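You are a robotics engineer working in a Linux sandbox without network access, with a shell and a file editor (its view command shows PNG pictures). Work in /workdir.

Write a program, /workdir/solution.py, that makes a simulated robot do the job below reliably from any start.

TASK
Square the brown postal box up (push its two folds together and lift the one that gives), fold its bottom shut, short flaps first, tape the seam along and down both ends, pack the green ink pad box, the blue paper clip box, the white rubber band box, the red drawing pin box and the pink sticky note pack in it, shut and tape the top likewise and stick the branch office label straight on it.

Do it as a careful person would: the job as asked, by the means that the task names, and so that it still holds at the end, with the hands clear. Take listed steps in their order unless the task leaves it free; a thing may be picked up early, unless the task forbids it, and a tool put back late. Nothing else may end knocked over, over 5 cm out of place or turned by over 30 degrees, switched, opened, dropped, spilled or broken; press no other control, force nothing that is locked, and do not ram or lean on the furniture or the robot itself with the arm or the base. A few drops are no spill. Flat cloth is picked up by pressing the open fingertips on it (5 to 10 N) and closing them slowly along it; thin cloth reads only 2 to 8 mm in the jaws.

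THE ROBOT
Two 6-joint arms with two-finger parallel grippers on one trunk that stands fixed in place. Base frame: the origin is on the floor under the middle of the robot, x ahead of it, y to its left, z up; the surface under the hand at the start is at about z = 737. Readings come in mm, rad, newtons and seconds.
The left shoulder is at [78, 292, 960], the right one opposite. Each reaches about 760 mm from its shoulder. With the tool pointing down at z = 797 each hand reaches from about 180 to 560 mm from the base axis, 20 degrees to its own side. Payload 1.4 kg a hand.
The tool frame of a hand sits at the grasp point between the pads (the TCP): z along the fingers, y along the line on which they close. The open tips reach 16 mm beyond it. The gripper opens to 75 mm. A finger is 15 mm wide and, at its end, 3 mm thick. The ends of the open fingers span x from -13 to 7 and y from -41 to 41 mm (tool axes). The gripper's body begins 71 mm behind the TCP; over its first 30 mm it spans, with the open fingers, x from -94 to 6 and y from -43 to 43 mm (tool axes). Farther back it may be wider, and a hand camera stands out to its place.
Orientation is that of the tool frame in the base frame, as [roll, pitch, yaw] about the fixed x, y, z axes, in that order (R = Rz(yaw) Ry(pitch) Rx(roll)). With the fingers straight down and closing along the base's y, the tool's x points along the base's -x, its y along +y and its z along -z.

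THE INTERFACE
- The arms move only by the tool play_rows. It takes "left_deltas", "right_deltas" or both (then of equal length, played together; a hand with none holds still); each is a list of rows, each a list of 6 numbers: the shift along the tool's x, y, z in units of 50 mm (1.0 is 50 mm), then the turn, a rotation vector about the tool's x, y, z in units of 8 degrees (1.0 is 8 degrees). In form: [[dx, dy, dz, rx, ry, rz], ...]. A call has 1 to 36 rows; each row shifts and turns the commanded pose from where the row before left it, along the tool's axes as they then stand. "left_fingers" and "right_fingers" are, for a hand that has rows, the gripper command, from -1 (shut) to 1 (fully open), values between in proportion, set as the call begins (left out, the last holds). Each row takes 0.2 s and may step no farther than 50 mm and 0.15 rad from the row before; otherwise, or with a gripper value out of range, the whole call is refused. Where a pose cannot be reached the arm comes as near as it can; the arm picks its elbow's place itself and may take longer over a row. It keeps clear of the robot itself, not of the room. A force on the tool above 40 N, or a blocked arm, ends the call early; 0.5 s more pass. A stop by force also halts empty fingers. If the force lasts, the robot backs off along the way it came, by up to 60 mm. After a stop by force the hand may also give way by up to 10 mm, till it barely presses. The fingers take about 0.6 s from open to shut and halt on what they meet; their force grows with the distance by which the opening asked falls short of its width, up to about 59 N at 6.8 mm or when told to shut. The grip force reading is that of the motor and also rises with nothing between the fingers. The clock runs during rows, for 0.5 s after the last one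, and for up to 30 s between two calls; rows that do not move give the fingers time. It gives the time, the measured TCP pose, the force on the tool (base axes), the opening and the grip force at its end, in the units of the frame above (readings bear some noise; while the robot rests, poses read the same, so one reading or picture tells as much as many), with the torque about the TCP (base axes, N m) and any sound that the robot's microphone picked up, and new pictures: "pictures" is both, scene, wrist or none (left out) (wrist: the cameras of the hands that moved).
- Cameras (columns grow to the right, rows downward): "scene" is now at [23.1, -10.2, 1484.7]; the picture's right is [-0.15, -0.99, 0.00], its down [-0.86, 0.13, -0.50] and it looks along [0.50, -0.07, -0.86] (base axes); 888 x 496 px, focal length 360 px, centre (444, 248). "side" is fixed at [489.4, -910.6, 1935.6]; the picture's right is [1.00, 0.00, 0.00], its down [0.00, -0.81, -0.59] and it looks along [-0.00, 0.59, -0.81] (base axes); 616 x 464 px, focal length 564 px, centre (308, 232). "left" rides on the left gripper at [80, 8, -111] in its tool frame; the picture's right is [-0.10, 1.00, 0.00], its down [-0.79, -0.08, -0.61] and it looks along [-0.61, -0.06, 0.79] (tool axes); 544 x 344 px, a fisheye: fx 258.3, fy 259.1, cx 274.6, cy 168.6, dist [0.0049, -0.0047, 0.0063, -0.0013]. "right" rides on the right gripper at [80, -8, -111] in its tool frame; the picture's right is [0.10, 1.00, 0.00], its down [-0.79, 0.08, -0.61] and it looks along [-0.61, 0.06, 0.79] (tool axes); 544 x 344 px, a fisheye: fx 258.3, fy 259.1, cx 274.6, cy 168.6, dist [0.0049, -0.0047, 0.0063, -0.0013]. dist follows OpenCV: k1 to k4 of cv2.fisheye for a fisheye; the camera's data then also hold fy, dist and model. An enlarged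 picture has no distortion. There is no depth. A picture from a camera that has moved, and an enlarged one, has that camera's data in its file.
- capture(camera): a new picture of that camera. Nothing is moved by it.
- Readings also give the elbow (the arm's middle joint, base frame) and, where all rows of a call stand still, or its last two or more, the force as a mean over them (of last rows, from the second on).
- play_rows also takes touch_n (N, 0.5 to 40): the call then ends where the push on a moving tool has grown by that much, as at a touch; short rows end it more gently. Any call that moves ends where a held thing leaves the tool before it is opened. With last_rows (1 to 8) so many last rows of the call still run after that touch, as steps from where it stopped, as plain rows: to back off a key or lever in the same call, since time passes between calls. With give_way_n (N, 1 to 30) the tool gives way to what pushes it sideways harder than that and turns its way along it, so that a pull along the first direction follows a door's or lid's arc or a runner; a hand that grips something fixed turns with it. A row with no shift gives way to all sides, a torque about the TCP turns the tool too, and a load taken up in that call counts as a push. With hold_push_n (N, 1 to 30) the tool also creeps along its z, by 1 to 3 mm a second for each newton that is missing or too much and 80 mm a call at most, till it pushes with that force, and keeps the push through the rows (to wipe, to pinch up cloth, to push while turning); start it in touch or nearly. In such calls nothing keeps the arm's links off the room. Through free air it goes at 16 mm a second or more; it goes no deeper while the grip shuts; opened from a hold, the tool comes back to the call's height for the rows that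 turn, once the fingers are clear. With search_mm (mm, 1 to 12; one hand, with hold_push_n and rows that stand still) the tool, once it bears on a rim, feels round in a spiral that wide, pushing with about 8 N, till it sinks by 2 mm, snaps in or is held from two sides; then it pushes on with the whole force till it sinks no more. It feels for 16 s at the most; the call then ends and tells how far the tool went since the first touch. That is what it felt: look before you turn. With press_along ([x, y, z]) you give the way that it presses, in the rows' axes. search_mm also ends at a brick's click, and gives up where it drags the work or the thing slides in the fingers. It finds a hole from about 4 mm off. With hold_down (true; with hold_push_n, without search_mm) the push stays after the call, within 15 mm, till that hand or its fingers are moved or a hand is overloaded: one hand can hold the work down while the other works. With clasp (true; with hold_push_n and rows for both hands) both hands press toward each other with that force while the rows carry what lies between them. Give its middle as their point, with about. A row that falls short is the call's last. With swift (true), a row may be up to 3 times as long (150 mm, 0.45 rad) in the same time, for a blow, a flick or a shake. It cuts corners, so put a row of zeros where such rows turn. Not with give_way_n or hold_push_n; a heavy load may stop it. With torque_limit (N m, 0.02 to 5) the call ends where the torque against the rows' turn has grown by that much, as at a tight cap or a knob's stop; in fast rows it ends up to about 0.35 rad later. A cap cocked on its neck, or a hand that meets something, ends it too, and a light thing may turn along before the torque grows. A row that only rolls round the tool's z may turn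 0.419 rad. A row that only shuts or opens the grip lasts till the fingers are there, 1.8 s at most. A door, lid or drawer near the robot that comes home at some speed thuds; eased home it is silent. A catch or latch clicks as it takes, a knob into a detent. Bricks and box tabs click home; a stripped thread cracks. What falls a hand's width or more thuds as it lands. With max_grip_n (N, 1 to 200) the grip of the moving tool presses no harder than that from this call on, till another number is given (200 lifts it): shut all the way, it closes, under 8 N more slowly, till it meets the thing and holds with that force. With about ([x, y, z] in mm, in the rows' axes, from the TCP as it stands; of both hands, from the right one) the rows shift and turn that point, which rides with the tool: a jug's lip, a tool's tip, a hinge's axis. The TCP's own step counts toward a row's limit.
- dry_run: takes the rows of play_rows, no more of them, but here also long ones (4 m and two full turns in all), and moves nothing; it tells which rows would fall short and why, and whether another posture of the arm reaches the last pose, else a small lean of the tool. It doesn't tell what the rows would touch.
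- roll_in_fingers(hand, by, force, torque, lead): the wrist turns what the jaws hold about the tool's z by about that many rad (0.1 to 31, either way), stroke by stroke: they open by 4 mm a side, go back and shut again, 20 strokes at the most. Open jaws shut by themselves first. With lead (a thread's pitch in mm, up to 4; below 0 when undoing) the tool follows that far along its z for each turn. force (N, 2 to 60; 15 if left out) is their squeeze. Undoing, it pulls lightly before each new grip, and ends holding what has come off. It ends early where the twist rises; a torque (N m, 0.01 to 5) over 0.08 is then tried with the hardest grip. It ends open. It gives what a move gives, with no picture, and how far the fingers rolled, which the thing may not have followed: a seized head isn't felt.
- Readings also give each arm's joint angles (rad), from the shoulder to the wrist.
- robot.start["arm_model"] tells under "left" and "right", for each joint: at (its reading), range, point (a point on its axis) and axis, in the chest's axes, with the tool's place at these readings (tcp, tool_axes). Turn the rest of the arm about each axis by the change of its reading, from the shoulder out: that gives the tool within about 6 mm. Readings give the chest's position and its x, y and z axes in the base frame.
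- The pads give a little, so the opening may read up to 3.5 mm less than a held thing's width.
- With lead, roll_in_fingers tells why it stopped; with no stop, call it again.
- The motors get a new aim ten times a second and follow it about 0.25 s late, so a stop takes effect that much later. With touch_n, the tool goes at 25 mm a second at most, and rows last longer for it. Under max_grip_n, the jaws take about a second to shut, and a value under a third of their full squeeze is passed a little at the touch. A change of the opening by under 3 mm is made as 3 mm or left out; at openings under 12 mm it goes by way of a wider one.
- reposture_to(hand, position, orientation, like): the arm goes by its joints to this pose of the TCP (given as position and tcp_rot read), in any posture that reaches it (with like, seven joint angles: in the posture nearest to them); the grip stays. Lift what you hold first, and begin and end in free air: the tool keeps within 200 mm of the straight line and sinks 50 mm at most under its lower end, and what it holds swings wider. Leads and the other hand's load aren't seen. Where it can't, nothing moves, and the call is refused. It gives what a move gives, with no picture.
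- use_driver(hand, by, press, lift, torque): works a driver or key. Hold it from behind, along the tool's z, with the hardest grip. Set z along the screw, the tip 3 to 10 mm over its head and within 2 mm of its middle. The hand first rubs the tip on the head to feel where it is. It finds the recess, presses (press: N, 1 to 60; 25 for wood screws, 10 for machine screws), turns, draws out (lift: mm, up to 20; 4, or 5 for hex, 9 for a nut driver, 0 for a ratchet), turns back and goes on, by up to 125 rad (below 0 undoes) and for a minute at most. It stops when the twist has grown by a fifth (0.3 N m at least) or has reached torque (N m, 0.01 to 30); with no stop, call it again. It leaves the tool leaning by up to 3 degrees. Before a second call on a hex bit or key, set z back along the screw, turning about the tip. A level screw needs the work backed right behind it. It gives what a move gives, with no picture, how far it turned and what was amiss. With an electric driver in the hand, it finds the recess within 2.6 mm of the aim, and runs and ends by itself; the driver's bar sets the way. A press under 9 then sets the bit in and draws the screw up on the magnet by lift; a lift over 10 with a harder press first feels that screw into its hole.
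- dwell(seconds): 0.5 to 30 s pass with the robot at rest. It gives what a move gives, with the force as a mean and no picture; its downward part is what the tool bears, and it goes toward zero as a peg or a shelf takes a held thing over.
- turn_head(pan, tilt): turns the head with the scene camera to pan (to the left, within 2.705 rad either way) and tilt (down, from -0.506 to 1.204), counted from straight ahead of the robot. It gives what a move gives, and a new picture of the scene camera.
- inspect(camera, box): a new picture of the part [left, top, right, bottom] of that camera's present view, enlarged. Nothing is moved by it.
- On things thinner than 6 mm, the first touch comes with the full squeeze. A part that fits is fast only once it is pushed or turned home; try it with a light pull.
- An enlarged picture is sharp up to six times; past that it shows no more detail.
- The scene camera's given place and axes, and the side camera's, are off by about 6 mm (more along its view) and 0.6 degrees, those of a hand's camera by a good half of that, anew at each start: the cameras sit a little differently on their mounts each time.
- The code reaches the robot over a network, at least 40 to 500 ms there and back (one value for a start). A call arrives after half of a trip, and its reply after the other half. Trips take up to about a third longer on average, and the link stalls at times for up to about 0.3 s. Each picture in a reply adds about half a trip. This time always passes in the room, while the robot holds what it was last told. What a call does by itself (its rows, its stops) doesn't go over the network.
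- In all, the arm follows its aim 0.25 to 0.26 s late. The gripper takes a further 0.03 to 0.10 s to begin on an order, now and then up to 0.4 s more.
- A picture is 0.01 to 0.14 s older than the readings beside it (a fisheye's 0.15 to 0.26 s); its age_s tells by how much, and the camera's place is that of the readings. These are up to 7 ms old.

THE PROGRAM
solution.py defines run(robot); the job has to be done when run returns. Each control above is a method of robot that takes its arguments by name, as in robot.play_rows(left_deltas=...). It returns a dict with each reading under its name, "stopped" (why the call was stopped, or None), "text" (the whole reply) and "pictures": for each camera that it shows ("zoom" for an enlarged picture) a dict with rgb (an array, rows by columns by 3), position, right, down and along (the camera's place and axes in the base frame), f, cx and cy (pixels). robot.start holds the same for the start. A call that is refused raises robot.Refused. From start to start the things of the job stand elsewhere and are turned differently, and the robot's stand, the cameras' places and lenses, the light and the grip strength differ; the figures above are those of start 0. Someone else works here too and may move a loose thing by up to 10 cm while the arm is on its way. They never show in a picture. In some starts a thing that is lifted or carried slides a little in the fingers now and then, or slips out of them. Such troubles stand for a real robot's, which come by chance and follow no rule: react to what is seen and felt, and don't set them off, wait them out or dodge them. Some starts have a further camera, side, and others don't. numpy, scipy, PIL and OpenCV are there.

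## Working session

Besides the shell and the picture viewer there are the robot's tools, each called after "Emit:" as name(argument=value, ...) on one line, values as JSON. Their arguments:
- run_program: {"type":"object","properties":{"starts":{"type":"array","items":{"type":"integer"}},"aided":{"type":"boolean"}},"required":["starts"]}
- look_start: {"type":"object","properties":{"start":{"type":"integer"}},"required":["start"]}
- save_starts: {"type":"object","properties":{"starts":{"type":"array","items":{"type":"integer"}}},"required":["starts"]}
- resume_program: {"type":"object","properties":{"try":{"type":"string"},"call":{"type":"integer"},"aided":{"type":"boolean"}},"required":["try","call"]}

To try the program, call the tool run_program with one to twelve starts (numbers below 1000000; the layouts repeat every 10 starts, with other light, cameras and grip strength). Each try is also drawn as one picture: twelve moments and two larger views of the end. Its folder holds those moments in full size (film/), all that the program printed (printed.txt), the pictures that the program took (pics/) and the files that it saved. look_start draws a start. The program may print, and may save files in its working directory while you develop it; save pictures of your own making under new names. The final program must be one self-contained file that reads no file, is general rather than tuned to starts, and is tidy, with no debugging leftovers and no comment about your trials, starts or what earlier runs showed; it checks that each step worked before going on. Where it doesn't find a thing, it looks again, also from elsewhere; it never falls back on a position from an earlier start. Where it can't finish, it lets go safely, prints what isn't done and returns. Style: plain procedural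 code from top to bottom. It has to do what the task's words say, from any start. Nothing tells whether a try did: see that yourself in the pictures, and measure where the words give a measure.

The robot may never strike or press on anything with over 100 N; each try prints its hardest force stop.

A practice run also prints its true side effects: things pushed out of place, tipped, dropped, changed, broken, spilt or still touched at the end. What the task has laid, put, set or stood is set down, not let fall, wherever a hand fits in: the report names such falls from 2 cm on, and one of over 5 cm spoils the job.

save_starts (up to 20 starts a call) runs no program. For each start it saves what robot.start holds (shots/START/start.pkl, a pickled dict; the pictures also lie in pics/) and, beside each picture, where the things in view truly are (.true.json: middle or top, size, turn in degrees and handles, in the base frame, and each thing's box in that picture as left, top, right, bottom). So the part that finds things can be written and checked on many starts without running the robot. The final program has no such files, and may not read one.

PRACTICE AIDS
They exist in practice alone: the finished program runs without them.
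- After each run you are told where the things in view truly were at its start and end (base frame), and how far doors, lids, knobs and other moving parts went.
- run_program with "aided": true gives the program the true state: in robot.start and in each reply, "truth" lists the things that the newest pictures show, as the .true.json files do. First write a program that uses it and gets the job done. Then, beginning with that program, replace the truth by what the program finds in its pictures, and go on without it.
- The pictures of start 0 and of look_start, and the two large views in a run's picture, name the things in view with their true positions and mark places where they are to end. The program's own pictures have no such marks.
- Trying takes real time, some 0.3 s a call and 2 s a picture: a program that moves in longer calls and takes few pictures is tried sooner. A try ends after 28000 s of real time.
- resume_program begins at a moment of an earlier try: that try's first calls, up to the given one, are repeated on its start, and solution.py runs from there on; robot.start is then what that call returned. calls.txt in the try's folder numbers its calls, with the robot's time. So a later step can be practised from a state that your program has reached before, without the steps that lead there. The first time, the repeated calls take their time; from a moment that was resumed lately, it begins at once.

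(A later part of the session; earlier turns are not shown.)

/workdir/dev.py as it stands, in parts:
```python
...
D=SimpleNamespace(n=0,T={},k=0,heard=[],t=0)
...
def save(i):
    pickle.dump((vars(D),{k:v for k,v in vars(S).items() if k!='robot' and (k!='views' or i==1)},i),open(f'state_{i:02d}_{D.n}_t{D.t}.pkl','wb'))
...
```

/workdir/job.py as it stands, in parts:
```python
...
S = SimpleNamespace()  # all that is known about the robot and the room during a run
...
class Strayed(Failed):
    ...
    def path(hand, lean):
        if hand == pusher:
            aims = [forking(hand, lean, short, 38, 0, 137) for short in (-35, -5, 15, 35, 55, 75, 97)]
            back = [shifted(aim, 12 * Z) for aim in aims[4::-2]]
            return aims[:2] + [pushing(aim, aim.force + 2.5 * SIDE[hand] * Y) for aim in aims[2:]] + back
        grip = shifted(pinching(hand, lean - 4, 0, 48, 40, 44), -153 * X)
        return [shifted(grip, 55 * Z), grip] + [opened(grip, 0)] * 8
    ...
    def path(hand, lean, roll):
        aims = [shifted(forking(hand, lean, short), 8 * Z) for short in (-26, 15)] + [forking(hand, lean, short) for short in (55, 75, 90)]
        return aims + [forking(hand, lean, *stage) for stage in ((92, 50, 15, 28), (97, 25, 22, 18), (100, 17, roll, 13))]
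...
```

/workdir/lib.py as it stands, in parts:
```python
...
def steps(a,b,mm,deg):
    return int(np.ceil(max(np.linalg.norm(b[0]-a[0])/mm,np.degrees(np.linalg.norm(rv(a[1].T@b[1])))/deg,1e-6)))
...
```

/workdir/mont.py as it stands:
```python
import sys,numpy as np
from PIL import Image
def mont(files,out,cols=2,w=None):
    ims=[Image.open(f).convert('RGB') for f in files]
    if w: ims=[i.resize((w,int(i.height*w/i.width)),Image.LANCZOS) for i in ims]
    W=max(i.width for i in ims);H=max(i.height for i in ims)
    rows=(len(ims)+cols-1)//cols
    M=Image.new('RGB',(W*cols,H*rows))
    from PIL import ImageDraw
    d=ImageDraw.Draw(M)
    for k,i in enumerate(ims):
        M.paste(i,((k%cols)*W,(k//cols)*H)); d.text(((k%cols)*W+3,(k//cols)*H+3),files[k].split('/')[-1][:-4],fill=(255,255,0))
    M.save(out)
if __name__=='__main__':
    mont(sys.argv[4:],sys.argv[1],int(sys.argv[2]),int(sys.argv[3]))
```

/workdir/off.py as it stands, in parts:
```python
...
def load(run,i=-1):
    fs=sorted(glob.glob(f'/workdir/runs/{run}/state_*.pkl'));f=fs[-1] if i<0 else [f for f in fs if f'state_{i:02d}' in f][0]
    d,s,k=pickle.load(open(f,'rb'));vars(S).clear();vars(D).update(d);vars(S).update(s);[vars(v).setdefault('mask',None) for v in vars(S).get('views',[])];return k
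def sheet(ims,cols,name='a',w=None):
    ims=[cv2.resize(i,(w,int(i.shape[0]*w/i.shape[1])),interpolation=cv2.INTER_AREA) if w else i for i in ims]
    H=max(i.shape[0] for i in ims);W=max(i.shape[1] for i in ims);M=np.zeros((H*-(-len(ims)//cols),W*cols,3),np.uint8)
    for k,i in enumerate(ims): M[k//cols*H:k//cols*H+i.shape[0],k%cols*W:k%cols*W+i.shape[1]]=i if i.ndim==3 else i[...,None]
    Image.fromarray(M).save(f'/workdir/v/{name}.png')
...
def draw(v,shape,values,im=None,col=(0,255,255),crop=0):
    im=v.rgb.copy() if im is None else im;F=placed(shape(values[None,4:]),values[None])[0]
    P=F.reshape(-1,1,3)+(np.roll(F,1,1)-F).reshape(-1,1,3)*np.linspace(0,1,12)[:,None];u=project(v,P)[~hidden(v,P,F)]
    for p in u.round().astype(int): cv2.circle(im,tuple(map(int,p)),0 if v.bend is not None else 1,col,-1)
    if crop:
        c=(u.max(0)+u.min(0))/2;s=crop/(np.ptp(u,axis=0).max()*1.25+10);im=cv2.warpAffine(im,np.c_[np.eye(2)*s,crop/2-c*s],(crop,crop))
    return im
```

```bash
cd /workdir && cat src/50_fit.py dev.py inject.py full.py wrapper.py; ls runs/126_start172 runs/126_start172/pics; cat runs/126_start172/out.txt | head -60
```

```text
# ---------------------------------------------------------------- fitting shapes to the edges in pictures

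DIRECTIONS = 12
SPREADS = (7, 3, 0)  # pixels by which an edge may be missed, from the rough search to the fine one


def arm_mask(view):
    """Which pixels show an arm, or nothing."""
    if view.mask is not None:
        return view.mask
    height, width = view.rgb.shape[:2]
    rays = sight(view, np.mgrid[2:width:4, 2:height:4].T - 0.5) @ view.R.T
    mask = np.zeros(rays.shape[:2], bool)
    for hand, (centres, radii) in zip(HANDS, view.covers):
        if hand == view.camera:
            centres = (centres - view.meant.p) @ view.meant.R @ view.tool.R.T + view.tool.p
        reach = norm(centres[0] - view.p)
        apart = reach > radii + 25
        mask |= (rays @ unit(centres[0, apart] - view.p).T > np.sqrt(1 - ((radii + 3) / reach)[apart] ** 2)).any(-1)
    rim = cv2.dilate(cv2.erode((view.rgb.max(-1) < 4).astype(np.uint8), np.ones((5, 5))), np.ones((15, 15)))
    view.mask = (cv2.resize(mask.astype(np.uint8), (width, height)) | rim) > 0
    return view.mask


def edge_maps(view):
    """For each spread and direction, how much each pixel speaks for an edge (above 0) or against one, in ten-thousandths."""
    tone = cv2.GaussianBlur(np.log(view.rgb + np.float32(15)), (0, 0), 1.1)
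    slope = {order: cv2.Sobel(tone, -1, *order, scale=sum(order) / 8) for order in ((1, 0), (0, 1), (2, 0), (1, 1), (0, 2))}
    steps = []
    for angle in np.arange(DIRECTIONS) * 180 / DIRECTIONS:
        c, s, (v, u) = float(cos(angle)), float(sin(angle)), np.mgrid[-5:6, -5:6]
        streak = np.exp(-(u * c + v * s) ** 2 / 30 - (v * c - u * s) ** 2 / 0.5)
        step = cv2.filter2D(slope[0, 1] * c - slope[1, 0] * s, -1, streak)
        line = cv2.filter2D(slope[0, 2] * c * c - slope[1, 1] * 2 * c * s + slope[2, 0] * s * s, -1, streak)
        steps.append(np.sqrt(cv2.transform(step * step + 2.5 * line * line, np.ones((1, 3)))))
    peak = cv2.dilate(np.max(steps, 0), np.ones((5, 5))) + 1e-6
    shown = ~arm_mask(view)
    grain = 2 * np.percentile(peak[shown], 35) if shown.any() else 1
    clear = (np.array(steps) / peak) ** 3 * peak**2 / (peak**2 + grain**2) * shown
    maps = []
    for spread in SPREADS:
        disc = cv2.getStructuringElement(cv2.MORPH_ELLIPSE, (spread + 1 + spread % 2,) * 2)
        layers = np.array([cv2.GaussianBlur(cv2.dilate(layer, disc), (0, 0), 0.5 + spread / 3) for layer in clear])
        maps.append(np.int16((layers - cv2.blur(layers.mean(0), (31, 31)) - 0.1) * shown * 1e4))
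    return maps


def placed(faces, values):
    """Shapes set down at the x, y, z and yaw that begin each row of values."""
    turns = turn(Z, values[:, 3:4]).transpose(0, 2, 1)
    return (faces.reshape(len(faces), -1, 3) @ turns + values[:, None, :3]).reshape(len(values), *faces.shape[1:])


def hidden(view, points, faces):
    """Which points lie behind one of the rectangular faces."""
    sides = faces[:, [1, 3]] - faces[:, :1]
    normal = unit(np.cross(sides[:, 0], sides[:, 1]))
    rays = unit(points - view.p)[..., None, :]
    depth = dot(faces[:, 0] - view.p, normal) / (dot(rays, normal) + 1e-9)
    shares = dot((view.p + rays * depth[..., None] - faces[:, 0])[..., None, :], sides) / dot(sides, sides)
    return ((abs(shares - 0.5) < 0.52).all(-1) & (depth > 0) & (depth < norm(points - view.p)[..., None] - 8)).any(-1)


def edge_support(views, maps, shape, around, count):
    """A measure of how well the edges of a shape, as far as they show at the values around, lie on the pictures' edges."""
    shares = ((np.arange(count) + 0.5) / count)[:, None]

    def edges(values):
        faces = placed(shape(values[:, 4:]), values)
        return faces, faces.reshape(len(faces), -1, 1, 3), (np.roll(faces, 1, 2) - faces).reshape(len(faces), -1, 1, 3)

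    faces, starts, runs = edges(around[None])
    points = (starts + runs * shares)[0]
    weights = [~hidden(view, points, faces[0]) * norm(runs[0]) for view in views]

    def support(values):
        _, starts, runs = edges(values)
        total = seen = 0
        for view, layers, weight in zip(views, maps, weights):
            used = weight.any(1)
            pixels = project(view, starts[:, used] + runs[:, used] * shares)
            layer = np.round(azimuth(np.gradient(pixels, axis=2)) * DIRECTIONS / 180) % DIRECTIONS
            inside = (pixels[..., 1] > 0) & (pixels[..., 1] < layers.shape[1] - 1)
            pixels[..., 1] += layer * layers.shape[1]
            marks = sample(layers.reshape(-1, layers.shape[2]), pixels.reshape(len(values), -1, 2)) * inside.reshape(len(values), -1)
            total, seen = total + marks @ weight[used].ravel() / 1e4, seen + (marks != 0) @ weight[used].ravel()
        return total / count, total / (seen + 100 * count)

    return support


# The support is summed over all edges that should show, and the quality is its mean.
Fit = namedtuple("Fit", "values support quality")


def fit(views, shape, guess, leeway, tries=6000, most=np.inf):
    """The values (x, y, z, yaw, then the shape's own) within guess +- leeway and below most that fit best, and how well they fit."""
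    random, most = np.random.default_rng(0), np.clip(most, guess, guess + leeway)
    maps = list(zip(*[edge_maps(view) for view in views]))
    stride = np.minimum(leeway / 2, np.r_[6, 6, 4, 3, [8] * (len(guess) - 4)])
    pool = guess + random.uniform(-leeway, most - guess, (tries, len(guess))) * random.choice([0.15, 0.4, 1, 1], (tries, 1))
    support = edge_support(views, maps[0], shape, guess, 4)
    pool = pool[np.argsort(-np.concatenate([support(part)[0] for part in np.array_split(pool, 1 + tries // 500)]))]
    results = []
    while len(pool) and len(results) < 6:
        values, sway = pool[0], stride
        pool = pool[(abs(pool - values) > 2 * stride + 1)[:, leeway > 0][:, :4].any(1)]
        for spread in (0, 1, 2):
            support = edge_support(views, maps[spread], shape, values, 5 + 2 * spread)
            for index in 4 + np.flatnonzero((leeway[4:] > 40) & (spread > 0)):  # hinged parts are swept one by one
                trials = np.tile(values, (50, 1))
                trials[1:, index] = np.linspace(guess[index] - leeway[index], most[index], 49)
                values = trials[support(trials)[0].argmax()]
            for _ in range(4):
                trials = np.clip(values + sway * random.normal(size=(70, len(guess))), guess - leeway, most)
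                elite = trials[np.argsort(-support(trials)[0])[:8]]
                values, sway = elite.mean(0), (sway + elite.std(0)) / 2
        results.append(Fit(values, *np.ravel(support(values[None]))))
    return max(results, key=lambda result: result.support)
"""dev harness: runs job.STEPS with truth logging, state pickles (auto resume) and hooks from exp.py"""
import sys,os,glob,pickle,contextlib,traceback,shutil,time,copy
import job
from job import *
from PIL import Image
np.set_printoptions(precision=1,suppress=True,linewidth=220)
D=SimpleNamespace(n=0,T={},k=0,heard=[],t=0)
class Proxy:
    def __init__(s,r): s.r=r;s.start=r.start;s.Refused=r.Refused
    def __getattr__(s,name):
        def f(**k):
            r=getattr(s.r,name)(**k);D.n+=1;note(r)
            if r.get('stopped'): print(D.n,'STOPPED',r['stopped'])
            odd=[l for l in r['text'].split('\n') if 'reach' in l or 'short' in l or 'clear' in l]
            if odd: print(D.n,'TEXT',odd)
            if r.get('heard'): D.heard.append((D.n,r['heard']))
            return r
        return f
def note(r):
    if 'time_s' in r: D.t=r['time_s'];D.m=D.n
    for t in r.get('truth',[]) or []: D.T[t['name'].replace('brown postal box ','')]=dict(t,n=D.n)
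def save(i):
    pickle.dump((vars(D),{k:v for k,v in vars(S).items() if k!='robot' and (k!='views' or i==1)},i),open(f'state_{i:02d}_{D.n}_t{D.t}.pkl','wb'))
def main(robot):
    import exp
    P=Proxy(robot);first=0;t=robot.start.get('time_s',1)
    if t>0:
        fs=[f for f in glob.glob('/workdir/runs/*/state_*_t*.pkl') if abs(float(f.split('_t')[-1][:-4])-t)<.06]
        fs=glob.glob('/workdir/runs/'+exp.STATE) if hasattr(exp,'STATE') else fs
        for f in sorted(fs,key=os.path.getmtime)[::-1]:
            d,s,first=pickle.load(open(f,'rb'))
            if 'left_position' not in robot.start or norm(vec(*s['reply']['left_position'])-robot.start['left_position'])<3: break
        vars(D).update(d);D.n=getattr(D,'m',D.n-1);S.box_seen=None;S.heard='';S.gun_taken=True;S.squeeze=18;S.strip_laid=False;S.setbacks=0;S.random=np.random.default_rng(0);S.gun_rest=s["place"].get(GUN.name);vars(S).update(s);S.robot=P;D.k=0;print('resumed',f)
    else: note(robot.start);D.first=robot.start['pictures'];job.begin(P)
    steps=exp.setup(list(job.STEPS))
    for i,(name,fn,*a) in enumerate(steps):
        if i<first: continue
        if i>first: save(i)
        print(f'== {i} {fn.__name__} call {getattr(D,"m",D.n)} t {D.t}')
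        if not job.carried_out(name,fn,*a): return print('GAVE UP')
    save(len(steps));print('== end call',D.m,'t',D.t)
def run(robot):
    shutil.copy('/workdir/exp.py','exp.txt');shutil.copy('/workdir/job.py','job.txt')
    with open('out.txt','w',buffering=1) as f, contextlib.redirect_stdout(f):
        try: main(robot)
        except SystemError: print('ENOUGH Error')
        except Exception: print(D.n,D.t,''.join(traceback.format_exc().splitlines(True)[7:])[-400:])
        if D.heard: print('heard',*[f"{n}:{str(h).replace(', ','').replace('rip','r')}" for n,h in D.heard][-20:])
PARTS={'brown postal box':('centre',(0,0,-76.7)),'back wall':('centre',(0,0,76.7)),'right wall':('centre',(111.7,0,0)),'left wall':('centre',(-111.7,0,0))}
for _e,_s in (('bottom',-1),('top',1)):
    PARTS.update({f'front {_e} flap':('pivot',(0,45.5*_s,-76.7)),f'back {_e} flap':('pivot',(0,45.5*_s,76.7)),f'right {_e} flap':('pivot',(111.7,41.5*_s,0)),f'left {_e} flap':('pivot',(-111.7,41.5*_s,0))})
def boxpose(age=2):
    k=[n for n in PARTS if n in D.T and D.T[n]['n']>=D.n-age and PARTS[n][0] in D.T[n]]
    if len(k)<3: return None
    th=shear();a=np.array([PARTS[n][1] for n in k],float);b=np.array([D.T[n][PARTS[n][0]] for n in k])
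    h=np.clip(a[:,2]+75,0,150);e=a[:,0]-np.clip(a[:,0],-110,110);a[:,0]+=h*cos(th)+e*(sin(th)-1);a[:,2]+=h*(sin(th)-1)-e*cos(th)
    R=Rotation.align_vectors(b-b.mean(0),a-a.mean(0))[0].as_matrix()
    return b.mean(0)-R@a.mean(0),R
def shear():
    c=[(D.T[n]['n'],180-D.T[n]['now'] if n=='back wall' else D.T[n]['now']) for n in('back wall','left wall','right wall') if n in D.T];return max(c)[1] if c else 90
def boxline(age=2):
    o=''.join(' '+''.join(w[0] for w in n.split()[:2])+'=%d'%D.T[n]['now'] for n in sorted(D.T,key=lambda n:n.split()[::-1]) if 'flap' in n and D.T[n]['n']>=D.n-age and abs(D.T[n]['now'])>2.5);b=boxpose(age)
    if not b: return '?'+o
    d=(b[0]-S.box.place[:3]-middle(S.box)*Z)@turn(Z,S.box.place[3]);tilt=np.degrees(np.arccos(min(1,abs(b[1][2]).max())))
    return '%s yaw%+.1f'%(d,wrap(azimuth(b[1][:,0])+90-S.box.place[3],180))+(' TILT%.0f'%tilt if tilt>1.5 else '')+' w=%d'%shear()+o
def snap(name,point=None,radius=170,cam=None):
    pics=D.first;cam=cam or('side' if 'side' in pics else 'scene');point=S.box.place[:3]+(middle(S.box)+25)*Z if point is None else point
    if cam=='side' and cam not in S.view: S.view[cam]=view_of(pics[cam],cam)
    v=job.close_up(cam,point,radius);Image.fromarray(v.rgb).save(f'{D.n:03d}_{name.replace(" ","_")}.png');return v
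def goods():
    b=boxpose(9)
    if b: print('  goods',*[f"{g.name[:2]}{((D.T[g.name]['centre']-b[0])@turn(Z,S.box.place[3])+vec(0,0,47.3)).round().astype(int)}" for g in GOODS if norm(D.T[g.name]['centre']-b[0])<130])
def trace(name):
    if not D.trace: return
    snap(name);print(D.n,name,boxline(0),'|',*[f'{h[0]}{(feel(h).p-S.arm[h].aim.p).round().astype(int)}F{feel(h).force.round().astype(int)}' for h in HANDS if norm(S.arm[h].aim.force)>0],roller() if S.arm['right'].load else '')
def troubled():
    D.k+=1;print(D.n,'  in',*[f.name for f in traceback.extract_tb(sys.exc_info()[2])[1:]]);trace('trouble')
    if D.k>getattr(D,'patience',3): raise SystemError('enough')
job.troubled=troubled;job.trace=trace;D.trace=True
_fit_box=job.fit_box
def fit_box(views,*a):
    before=copy.deepcopy(S.box);r=_fit_box(views,*a)
    if hasattr(S,'robot'):
        print(D.n,'   true',boxline());pickle.dump((views,a,before,S.table,copy.deepcopy(D.T),D.n),open(f'fit_{D.n:03d}.pkl','wb'))
    return r
job.fit_box=fit_box
job.Slot.__new__.__defaults__=(0,)
def roller():
    g=D.T.get('red tape gun');b=boxpose(0)
    if not g or g['n']<D.n or not b: return ''
    ax=b[1][:,2]*np.sign(b[1][:,2]@level(S.box.place[3]));R=turn(Z,azimuth(ax));c=(g['centre']-b[0])@R;h=(g['handles'][0]-b[0])@R
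    lean=atan2((h-c)[1],(h-c)[2])-10.7;G=axes(-X,-cos(lean)*Z-sin(lean)*Y);r=c+G@vec(141.5,-50.5,0)-47.3*Z
    return 'roller %.0f %.0f %.0f lean %.0f tilt %d gap %.1f'%(c[0]+(c-h)[0]*1.5,r[1],r[2],lean,g['tilt'],gap('right'))
from dev import *
def setup(steps):
    D.patience=45;f=steps[16]
    def crease_top(): goods();f[1](*f[2:])
    steps[16]=(f[0],crease_top)
    _play=job.play
    def play(paths,**o):
        names=[x.name for x in traceback.extract_stack()];rng=np.random.default_rng(int(D.t*10)+D.n)
        p=0 if 'recover' in names or 'survey' in names or names.count('play')>1 else .004 if 'travel' in names else .035
        if rng.random()>p: return _play(paths,**o)
        k=rng.integers(1,len(next(iter(paths.values())))+1);_play(part(paths,0,k),**o)
        for h in HANDS: start_afresh(h)
        raise Failed(f'INJECTED row {k}/{len(next(iter(paths.values())))} line {[x.lineno for x in traceback.extract_stack() if x.name not in ("move","play","fingers","settle")][-1]}')
    job.play=play
    return steps
from dev import *
def setup(steps):
    D.patience=18;f=steps[16]
    def crease_top(): goods();f[1](*f[2:])
    steps[16]=(f[0],crease_top)
    return steps
import sys,os; sys.path.insert(0,'/workdir'); sys.dont_write_bytecode=True
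os.environ.setdefault('OMP_NUM_THREADS','1')
import dev
def run(robot): dev.run(robot)
runs/126_start172:
calls.txt
exp.txt
film
film.png
job.txt
out.txt
pics
printed.txt
solution.py

runs/126_start172/pics:
000_left.json
000_left.png
000_right.json
000_right.png
000_scene.json
000_scene.png
000_side.json
000_side.png
001_left.json
001_left.png
001_right.json
001_right.png
002_left.json
002_left.png
002_right.json
002_right.png
004_left.json
004_left.png
004_right.json
004_right.png
005_left.json
005_left.png
005_right.json
005_right.png
007_left.json
007_left.png
007_right.json
007_right.png
008_left.json
008_left.png
008_right.json
008_right.png
010_zoom.json
010_zoom.png
011_zoom.json
011_zoom.png
012_left.json
012_left.png
012_right.json
012_right.png
014_left.json
014_left.png
014_right.json
014_right.png
016_left.json
016_left.png
016_right.json
016_right.png
017_left.json
017_left.png
017_right.json
017_right.png
019_left.json
019_left.png
019_right.json
019_right.png
020_left.json
020_left.png
020_right.json
020_right.png
== 0 survey call 0 t 0.0
   find red d [283.3 397.5 742.3 -75.4] m 0.49 q 0.13
Trouble with looking round: the red drawing pin box was not found.
14   in survey take_stock
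14 56.5 aim.force)>0],roller() if S.arm['right'].load else '')
    ~~~~^^^^^^
  File "/workdir/dev.py", line 67, in snap
    pics=D.first;cam=cam or('side' if 'side' in pics else 'scene');point=S.box.place[:3]+(middle(S.box)+25)*Z if point is None else point
                                                                         ^^^^^
AttributeError: 'types.SimpleNamespace' object has no attribute 'box'
```

```bash
cd /workdir && cat src/40_camera.py && cat off.py && python3 mont.py v/a.png 4 480 runs/126_start172/pics/0{01,02,04,05,07,08,12,14,16,17,19,20}_left.png runs/126_start172/pics/01[01]_zoom.png runs/126_start172/pics/000_s*.png
```

```text
# ---------------------------------------------------------------- pictures

CAMERA_SEAT = vec(80, 0, -111)


def view_of(picture, camera):
    """A picture with its lens and its place as read; a hand's picture also keeps the arm's posture."""
    view = SimpleNamespace(camera=camera, rgb=picture["rgb"], mask=None, centre=vec(picture["cx"], picture["cy"]),
                           focal=vec(picture["f"], picture.get("fy", picture["f"])),
                           bend=picture["dist"] if picture.get("model") == "fisheye" else None)
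    view.seat = vec(*picture["position"]), axes(vec(*picture["along"]), vec(*picture["right"]))
    view.covers = [cover(hand, S.arm[hand].q[None], load=NOTHING) for hand in HANDS]
    if camera in HANDS:
        arm, (p, R) = S.arm[camera], read_pose(camera)
        view.seat = (view.seat[0] - p) @ R, R.T @ view.seat[1]
        view.meant, q = posture(camera, arm.q), read_joints(camera)
        view.q = q + sag(camera, q, arm.heading, torques(view.meant, arm.aim.p, arm.aim.force) + load_torques(camera, view.meant))
    place_view(view, S.arm[camera].error if camera in HANDS else S.scene_error)
    return view


def place_view(view, error):
    """Work out where a picture was truly taken from."""
    p, R = view.seat[0] + error[1, :3], turn(error[1, 3:]) @ view.seat[1]
    if view.camera in HANDS:
        view.tool = posture(view.camera, view.q + error[0], error)
        p, R = view.tool.p + view.tool.R @ p, view.tool.R @ R
    view.p, view.R = p, R


def fisheye_stretch(view, angle):
    return 1 + sum(k * angle ** (2 * i + 2) for i, k in enumerate(view.bend))


def project(view, points):
    """The pixels at which points show."""
    local = (points - view.p) @ view.R
    if view.bend is None:
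        scale = 1 / np.maximum(local[..., 2], 1e-3)
    else:
        aside = norm(local[..., :2]) + 1e-9
        angle = np.minimum(np.arctan2(aside, local[..., 2]), 1.7)
        scale = angle * fisheye_stretch(view, angle) / aside
    return view.centre + view.focal * local[..., :2] * scale[..., None]


def sight(view, pixels):
    """The unit rays through pixels, in the camera's own axes."""
    flat = (pixels - view.centre) / view.focal
    depth = np.ones(flat.shape[:-1])
    if view.bend is not None:
        angle = radius = norm(flat) + 1e-9
        for _ in range(4):
            angle = radius / fisheye_stretch(view, angle)
        depth = radius / np.tan(angle)
    return unit(np.concatenate([flat, depth[..., None]], -1))


def sample(image, pixels):
    """The image's values at a two-dimensional array of pixels."""
    return cv2.remap(image, pixels.clip(-9, 9999).astype(np.float32), None, cv2.INTER_LINEAR)


def close_up(camera, point, radius):
    """A new, enlarged picture of what lies round a point."""
    whole = S.view[camera]
    size = vec(*whole.rgb.shape[1::-1])
    half = size / 2 * min(1, 2 * whole.focal[0] * radius / norm(point - whole.p) / size[1])
    middle = np.clip(project(whole, point), half, size - half)
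    reply = S.robot.inspect(camera=camera, box=[int(value) for value in np.r_[middle - half, middle + half]])
    return view_of(reply["pictures"]["zoom"], camera)


def looking_at(point, reach, heading, dip, roll):
    """The aim that shows a point clear of the fingers, seen along a heading and dip, the camera on the side roll."""
    ray = cos(dip) * level(heading) - sin(dip) * Z
    return Aim(point - reach * ray, axes(ray, level(roll)) @ turn(Y, 20), at=CAMERA_SEAT)


def resting(hand):
    pose = posture(hand, vec(-8 - 8 * SIDE[hand], -35, 125, 50, 90, 0))
    return Aim(pose.p, pose.R, at=NIL)


def look_from(goals, pace=1.0):
    """Take the hands to these aims, an idle one out of the way, and return their pictures from there."""
    travel({**{hand: resting(hand) for hand in HANDS if not S.arm[hand].load}, **goals}, 4, pace, pictures="wrist")
    for hand in goals:
        S.view[hand] = view_of(S.reply["pictures"][hand], hand)
    return [S.view[hand] for hand in goals]
"""offline helpers"""
import sys,glob,os;sys.path.insert(0,'/workdir')
from dev import *
import dev,job
def load(run,i=-1):
    fs=sorted(glob.glob(f'/workdir/runs/{run}/state_*.pkl'));f=fs[-1] if i<0 else [f for f in fs if f'state_{i:02d}' in f][0]
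    d,s,k=pickle.load(open(f,'rb'));vars(S).clear();vars(D).update(d);vars(S).update(s);[vars(v).setdefault('mask',None) for v in vars(S).get('views',[])];return k
def sheet(ims,cols,name='a',w=None):
    ims=[cv2.resize(i,(w,int(i.shape[0]*w/i.shape[1])),interpolation=cv2.INTER_AREA) if w else i for i in ims]
    H=max(i.shape[0] for i in ims);W=max(i.shape[1] for i in ims);M=np.zeros((H*-(-len(ims)//cols),W*cols,3),np.uint8)
    for k,i in enumerate(ims): M[k//cols*H:k//cols*H+i.shape[0],k%cols*W:k%cols*W+i.shape[1]]=i if i.ndim==3 else i[...,None]
    Image.fromarray(M).save(f'/workdir/v/{name}.png')
def patch_views():
    V=S.views
    for i,v in enumerate(V):
        if hasattr(v,'covers'): continue
        k=(i if v.camera!='scene' else 10)//2*2;v.covers=[cover(h,V[k+j].q[None]) for j,h in enumerate(HANDS)]
        if v.camera!='scene': v.meant=posture(v.camera,v.q)
def draw(v,shape,values,im=None,col=(0,255,255),crop=0):
    im=v.rgb.copy() if im is None else im;F=placed(shape(values[None,4:]),values[None])[0]
    P=F.reshape(-1,1,3)+(np.roll(F,1,1)-F).reshape(-1,1,3)*np.linspace(0,1,12)[:,None];u=project(v,P)[~hidden(v,P,F)]
    for p in u.round().astype(int): cv2.circle(im,tuple(map(int,p)),0 if v.bend is not None else 1,col,-1)
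    if crop:
        c=(u.max(0)+u.min(0))/2;s=crop/(np.ptp(u,axis=0).max()*1.25+10);im=cv2.warpAffine(im,np.c_[np.eye(2)*s,crop/2-c*s],(crop,crop))
    return im
```

View /workdir/v/a.png

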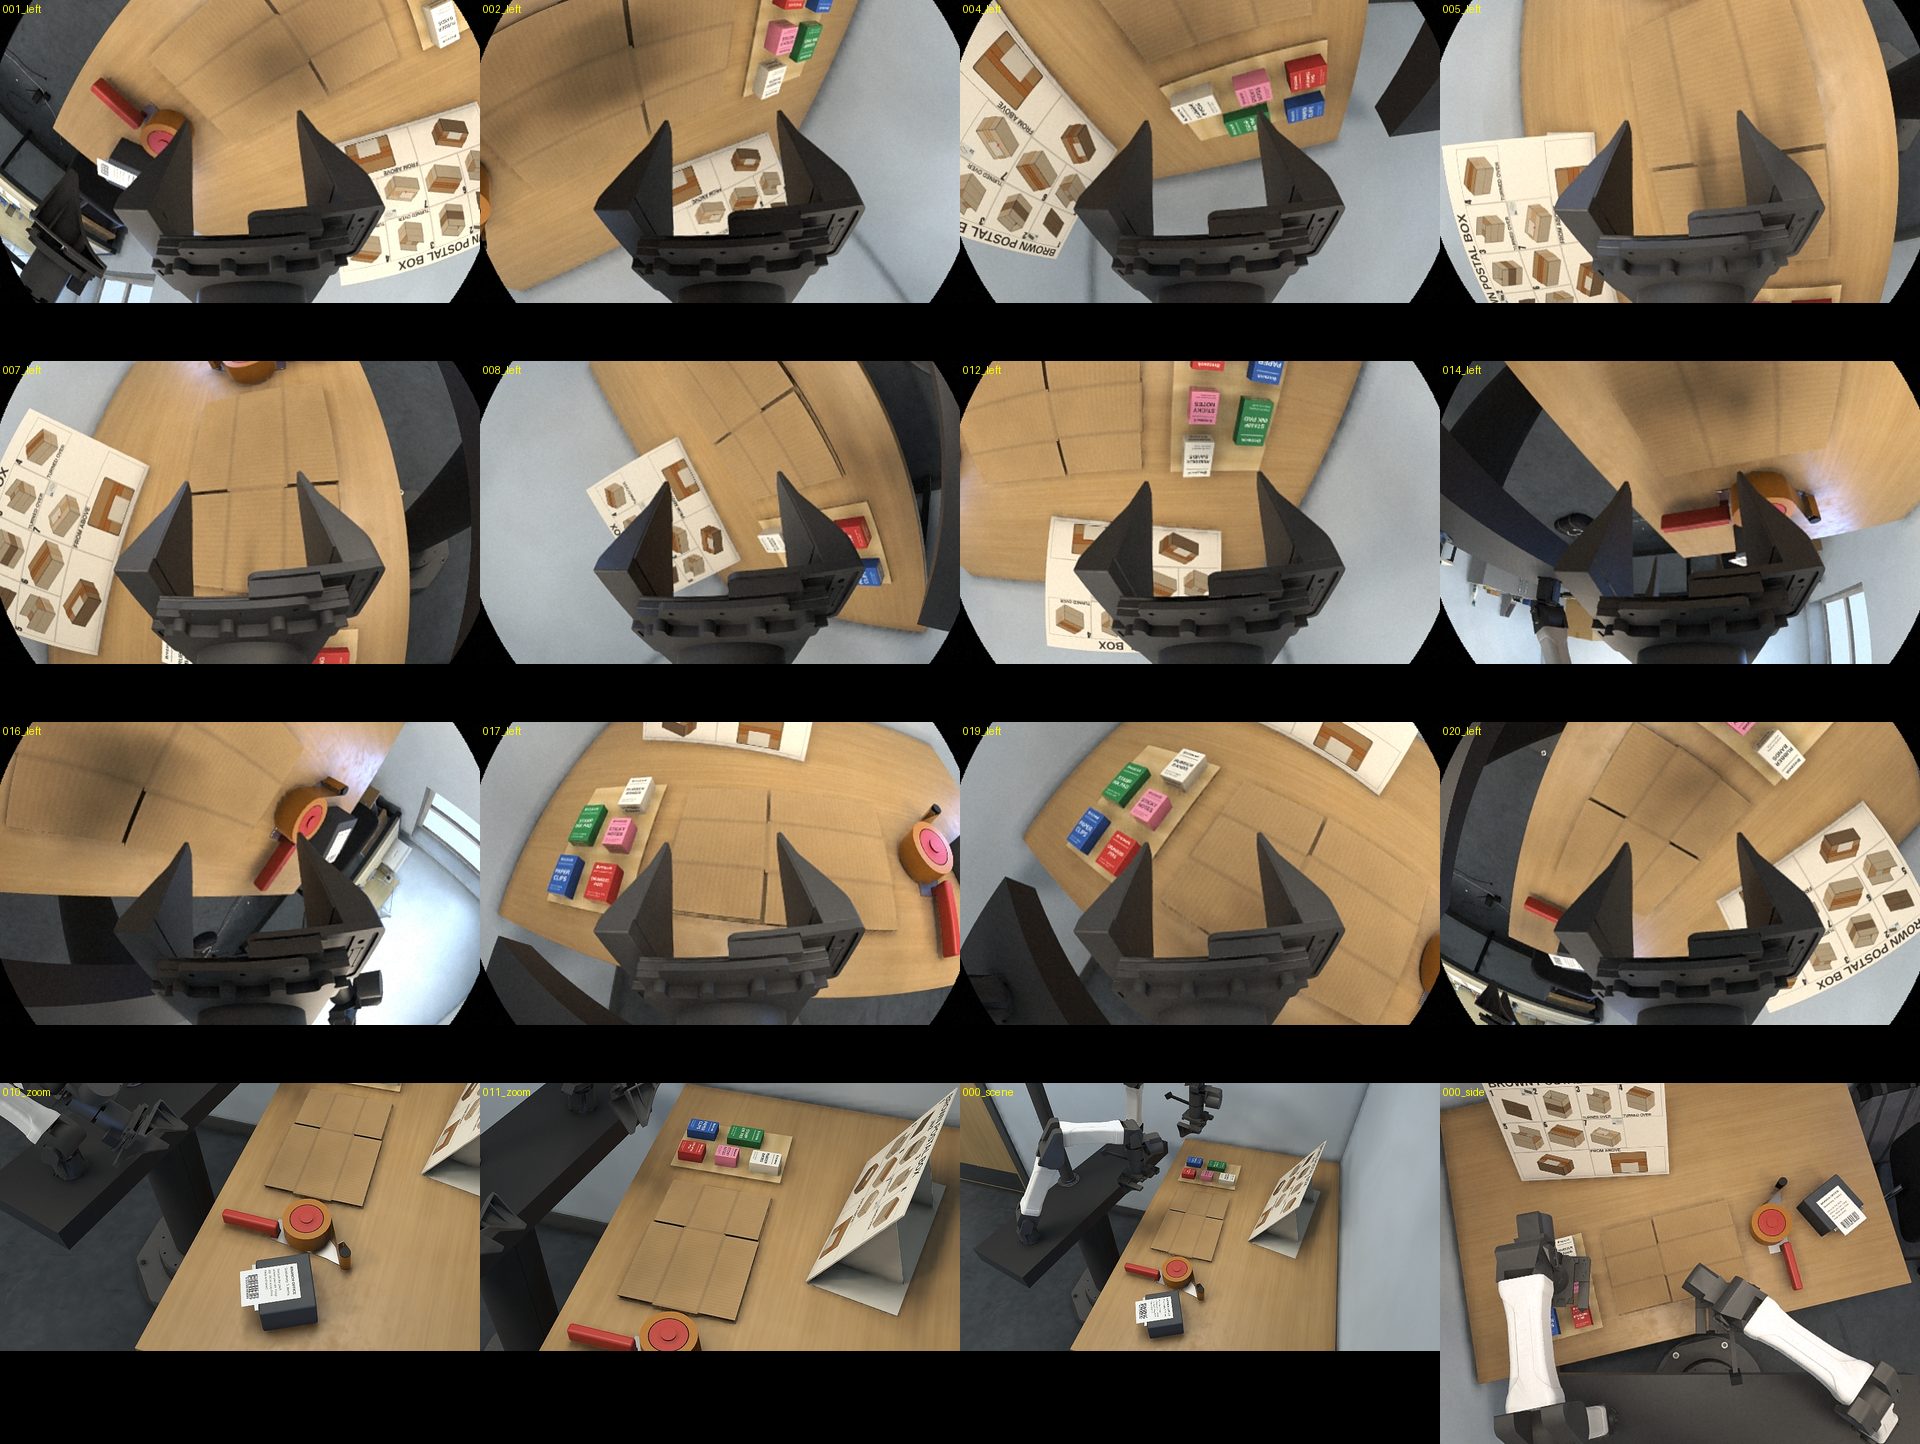

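```bash
cd /workdir && python3 - <<'EOF'
s=open('dev.py').read()
s=s.replace("    if not D.trace: return\n","    if not D.trace or not hasattr(S,'box'): return\n")
open('dev.py','w').write(s)
EOF
cat > exp.py <<'EOF'
from dev import *
def setup(steps):
    _t=job.take_stock
    def take_stock(views,points):
        S.points=points;save(1);_t(views,points)
    job.take_stock=take_stock
    return steps[:1]
EOF
cp wrapper.py solution.py
```

```text
(no output)
```

Emit:
run_program(starts=[172], aided=true)

```text
start 172: the program ran to its end; ended at 139 s after 30 calls; force stops 0; side effects: none; picture: runs/127_start172/film.png
truly, at the start (base frame, mm): green ink pad box middle [392.0, 503.0, 752.0], turned -75.0 degrees; brown postal box inside top [412.0, 206.0, 811.0], turned -76.0 degrees; blue paper clip box middle [286.0, 475.0, 754.0], turned -75.0 degrees; white rubber band box middle [481.0, 433.0, 756.0], turned -75.0 degrees; red drawing pin box middle [305.0, 387.0, 755.0], turned -75.0 degrees; pink sticky note pack middle [390.0, 409.0, 757.0], turned -75.0 degrees; branch office label middle [580.0, -300.0, 808.0], turned -52.0 degrees; brown postal box back bottom flap middle [405.0, 50.0, 744.0], turned to 0.0 degrees (shut 90.0, open 0.0); brown postal box right bottom flap middle [417.0, 16.0, 737.0], turned to -0.0 degrees (shut 90.0, open 0.0); brown postal box front bottom flap middle [369.0, 195.0, 734.0], turned to 0.0 degrees (shut 90.0, open 0.0); goods board middle [382.0, 454.0, 737.0], turned -75.0 degrees; brown postal box back wall middle [486.0, 70.0, 744.0], turned to 178.0 degrees (shut 90.0, open 0.0); brown postal box left bottom flap middle [364.0, 230.0, 741.0], turned to 0.0 degrees (shut 90.0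, open 0.0); brown postal box right wall middle [495.0, 35.0, 737.0], turned to 2.0 degrees (shut 90.0, open 0.0); brown postal box left wall middle [442.0, 249.0, 741.0], turned to 2.0 degrees (shut 90.0, open 0.0); brown postal box left top flap middle [519.0, 269.0, 741.0], turned to 0.0 degrees (shut 90.0, open 0.0)
truly, at the end (base frame, mm): brown postal box middle [450.0, 215.0, 734.0], turned -76.0 degrees; green ink pad box middle [392.0, 503.0, 752.0], turned -75.0 degrees; brown postal box inside top [412.0, 206.0, 811.0], turned -76.0 degrees; blue paper clip box middle [286.0, 475.0, 754.0], turned -75.0 degrees; white rubber band box middle [481.0, 433.0, 756.0], turned -75.0 degrees; red drawing pin box middle [305.0, 387.0, 755.0], turned -75.0 degrees; pink sticky note pack middle [390.0, 409.0, 757.0], turned -75.0 degrees; branch office label middle [580.0, -300.0, 808.0], turned -52.0 degrees; brown postal box left wall middle [442.0, 249.0, 741.0], turned to 2.0 degrees (shut 90.0, open 0.0); brown postal box left bottom flap middle [364.0, 230.0, 741.0], turned to 0.0 degrees (shut 90.0, open 0.0); brown postal box left top flap middle [519.0, 269.0, 741.0], turned to 0.0 degrees (shut 90.0, open 0.0); brown postal box front bottom flap middle [369.0, 195.0, 734.0], turned to 0.0 degrees (shut 90.0, open 0.0); brown postal box front top flap middle [531.0, 235.0, 734.0], turned to 0.0 degrees (shut 90.0, open 0.0); label feeder middle [600.0, -284.0, 770.0], turned -52.0 degrees; goods board middle [382.0, 454.0, 737.0], turned -75.0 degrees; red tape gun middle [519.0, -138.0, 762.0], turned 13.0 degrees
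truly, parts that move: brown postal box back bottom flap turns from 90 (shut) to 0 (open) degrees: 0 at the start, 0 to 0 on the way, 0 at the end; brown postal box right bottom flap turns from 90 (shut) to 0 (open) degrees: -0 at the start, -0 to -0 on the way, -0 at the end; brown postal box front bottom flap turns from 90 (shut) to 0 (open) degrees: 0 at the start, 0 to 0 on the way, 0 at the end; brown postal box back wall turns from 90 (shut) to 0 (open) degrees: 178 at the start, 178 to 178 on the way, 178 at the end; brown postal box left bottom flap turns from 90 (shut) to 0 (open) degrees: 0 at the start, 0 to 0 on the way, 0 at the end; brown postal box right wall turns from 90 (shut) to 0 (open) degrees: 2 at the start, 2 to 2 on the way, 2 at the end; brown postal box left wall turns from 90 (shut) to 0 (open) degrees: 2 at the start, 2 to 2 on the way, 2 at the end; brown postal box left top flap turns from 90 (shut) to 0 (open) degrees: 0 at the start, 0 to 0 on the way, 0 at the end
```

```bash
cd /workdir && cat runs/127_start172/out.txt; ls runs/127_start172; cat > t.py <<'EOF'
from off import *
f=sorted(glob.glob('runs/127_start172/state_01*'),key=os.path.getmtime)[0];print(f)
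d,s,k=pickle.load(open(f,'rb'));vars(S).update(s);vars(D).update(d)
_fit=job.fit;ims=[]
def fit(views,shape,guess,leeway,*a):
    r=_fit(views,shape,guess,leeway,*a);print('guess',guess,'->',r)
    ims.extend(draw(v,shape,guess,draw(v,shape,r.values),(255,255,0),240) for v in (views*5)[:5]);return r
job.fit=fit
low = S.points[abs(S.points[:, 2] - WORK_AREA[2] - 10) < 60, 2];print(len(S.points),len(low),np.percentile(low,[2,7,15,30,50]))
try: job.take_stock(S.views,S.points)
except Failed as e: print(e)
sheet(ims,5)
EOF
python3 t.py
```

```text
== 0 survey call 0 t 0.0
   find red d [282.9 396.6 743.5 -75.2] m 0.49 q 0.13
Trouble with looking round: the red drawing pin box was not found.
14   in survey take_stock take_stock
   find red d [283.5 397.4 743.7 -75.3] m 0.52 q 0.17
   box [439 222  14   2   0   0   0   0] moved [21  6 14] q 0.23  30    true [ 9.5 -9.6 -1.6] yaw-0.3 w=2
== end call 30 t 138.7
calls.txt
exp.txt
film
film.png
fit_030.pkl
job.txt
out.txt
pics
printed.txt
solution.py
state_01_14_t56.4.pkl
state_01_30_t138.7.pkl
runs/127_start172/state_01_14_t56.4.pkl
619 331 [744.  746.5 751.3 771.9 784. ]
guess [378.  502.  746.5  12. ] -> Fit(values=array([379.5, 509.6, 742.1,  15.2]), support=np.float64(1590.6450666666672), quality=np.float64(0.3768110549589388))
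guess [273.5 479.6 742.1  12. ] -> Fit(values=array([273.4, 479.1, 745.1,  16.3]), support=np.float64(1488.2402222222222), quality=np.float64(0.39237643543473166))
guess [378.5 412.3 743.6  12. ] -> Fit(values=array([377.4, 412.5, 744.6,  14.8]), support=np.float64(1028.7521777777777), quality=np.float64(0.2996365566343042))
guess [289.5 381.1 743.9 -78. ] -> Fit(values=array([282.9, 396.6, 743.5, -75.2]), support=np.float64(474.5159111111113), quality=np.float64(0.13092100551808708))
   find red d [282.9 396.6 743.5 -75.2] m 0.49 q 0.13
the red drawing pin box was not found
```

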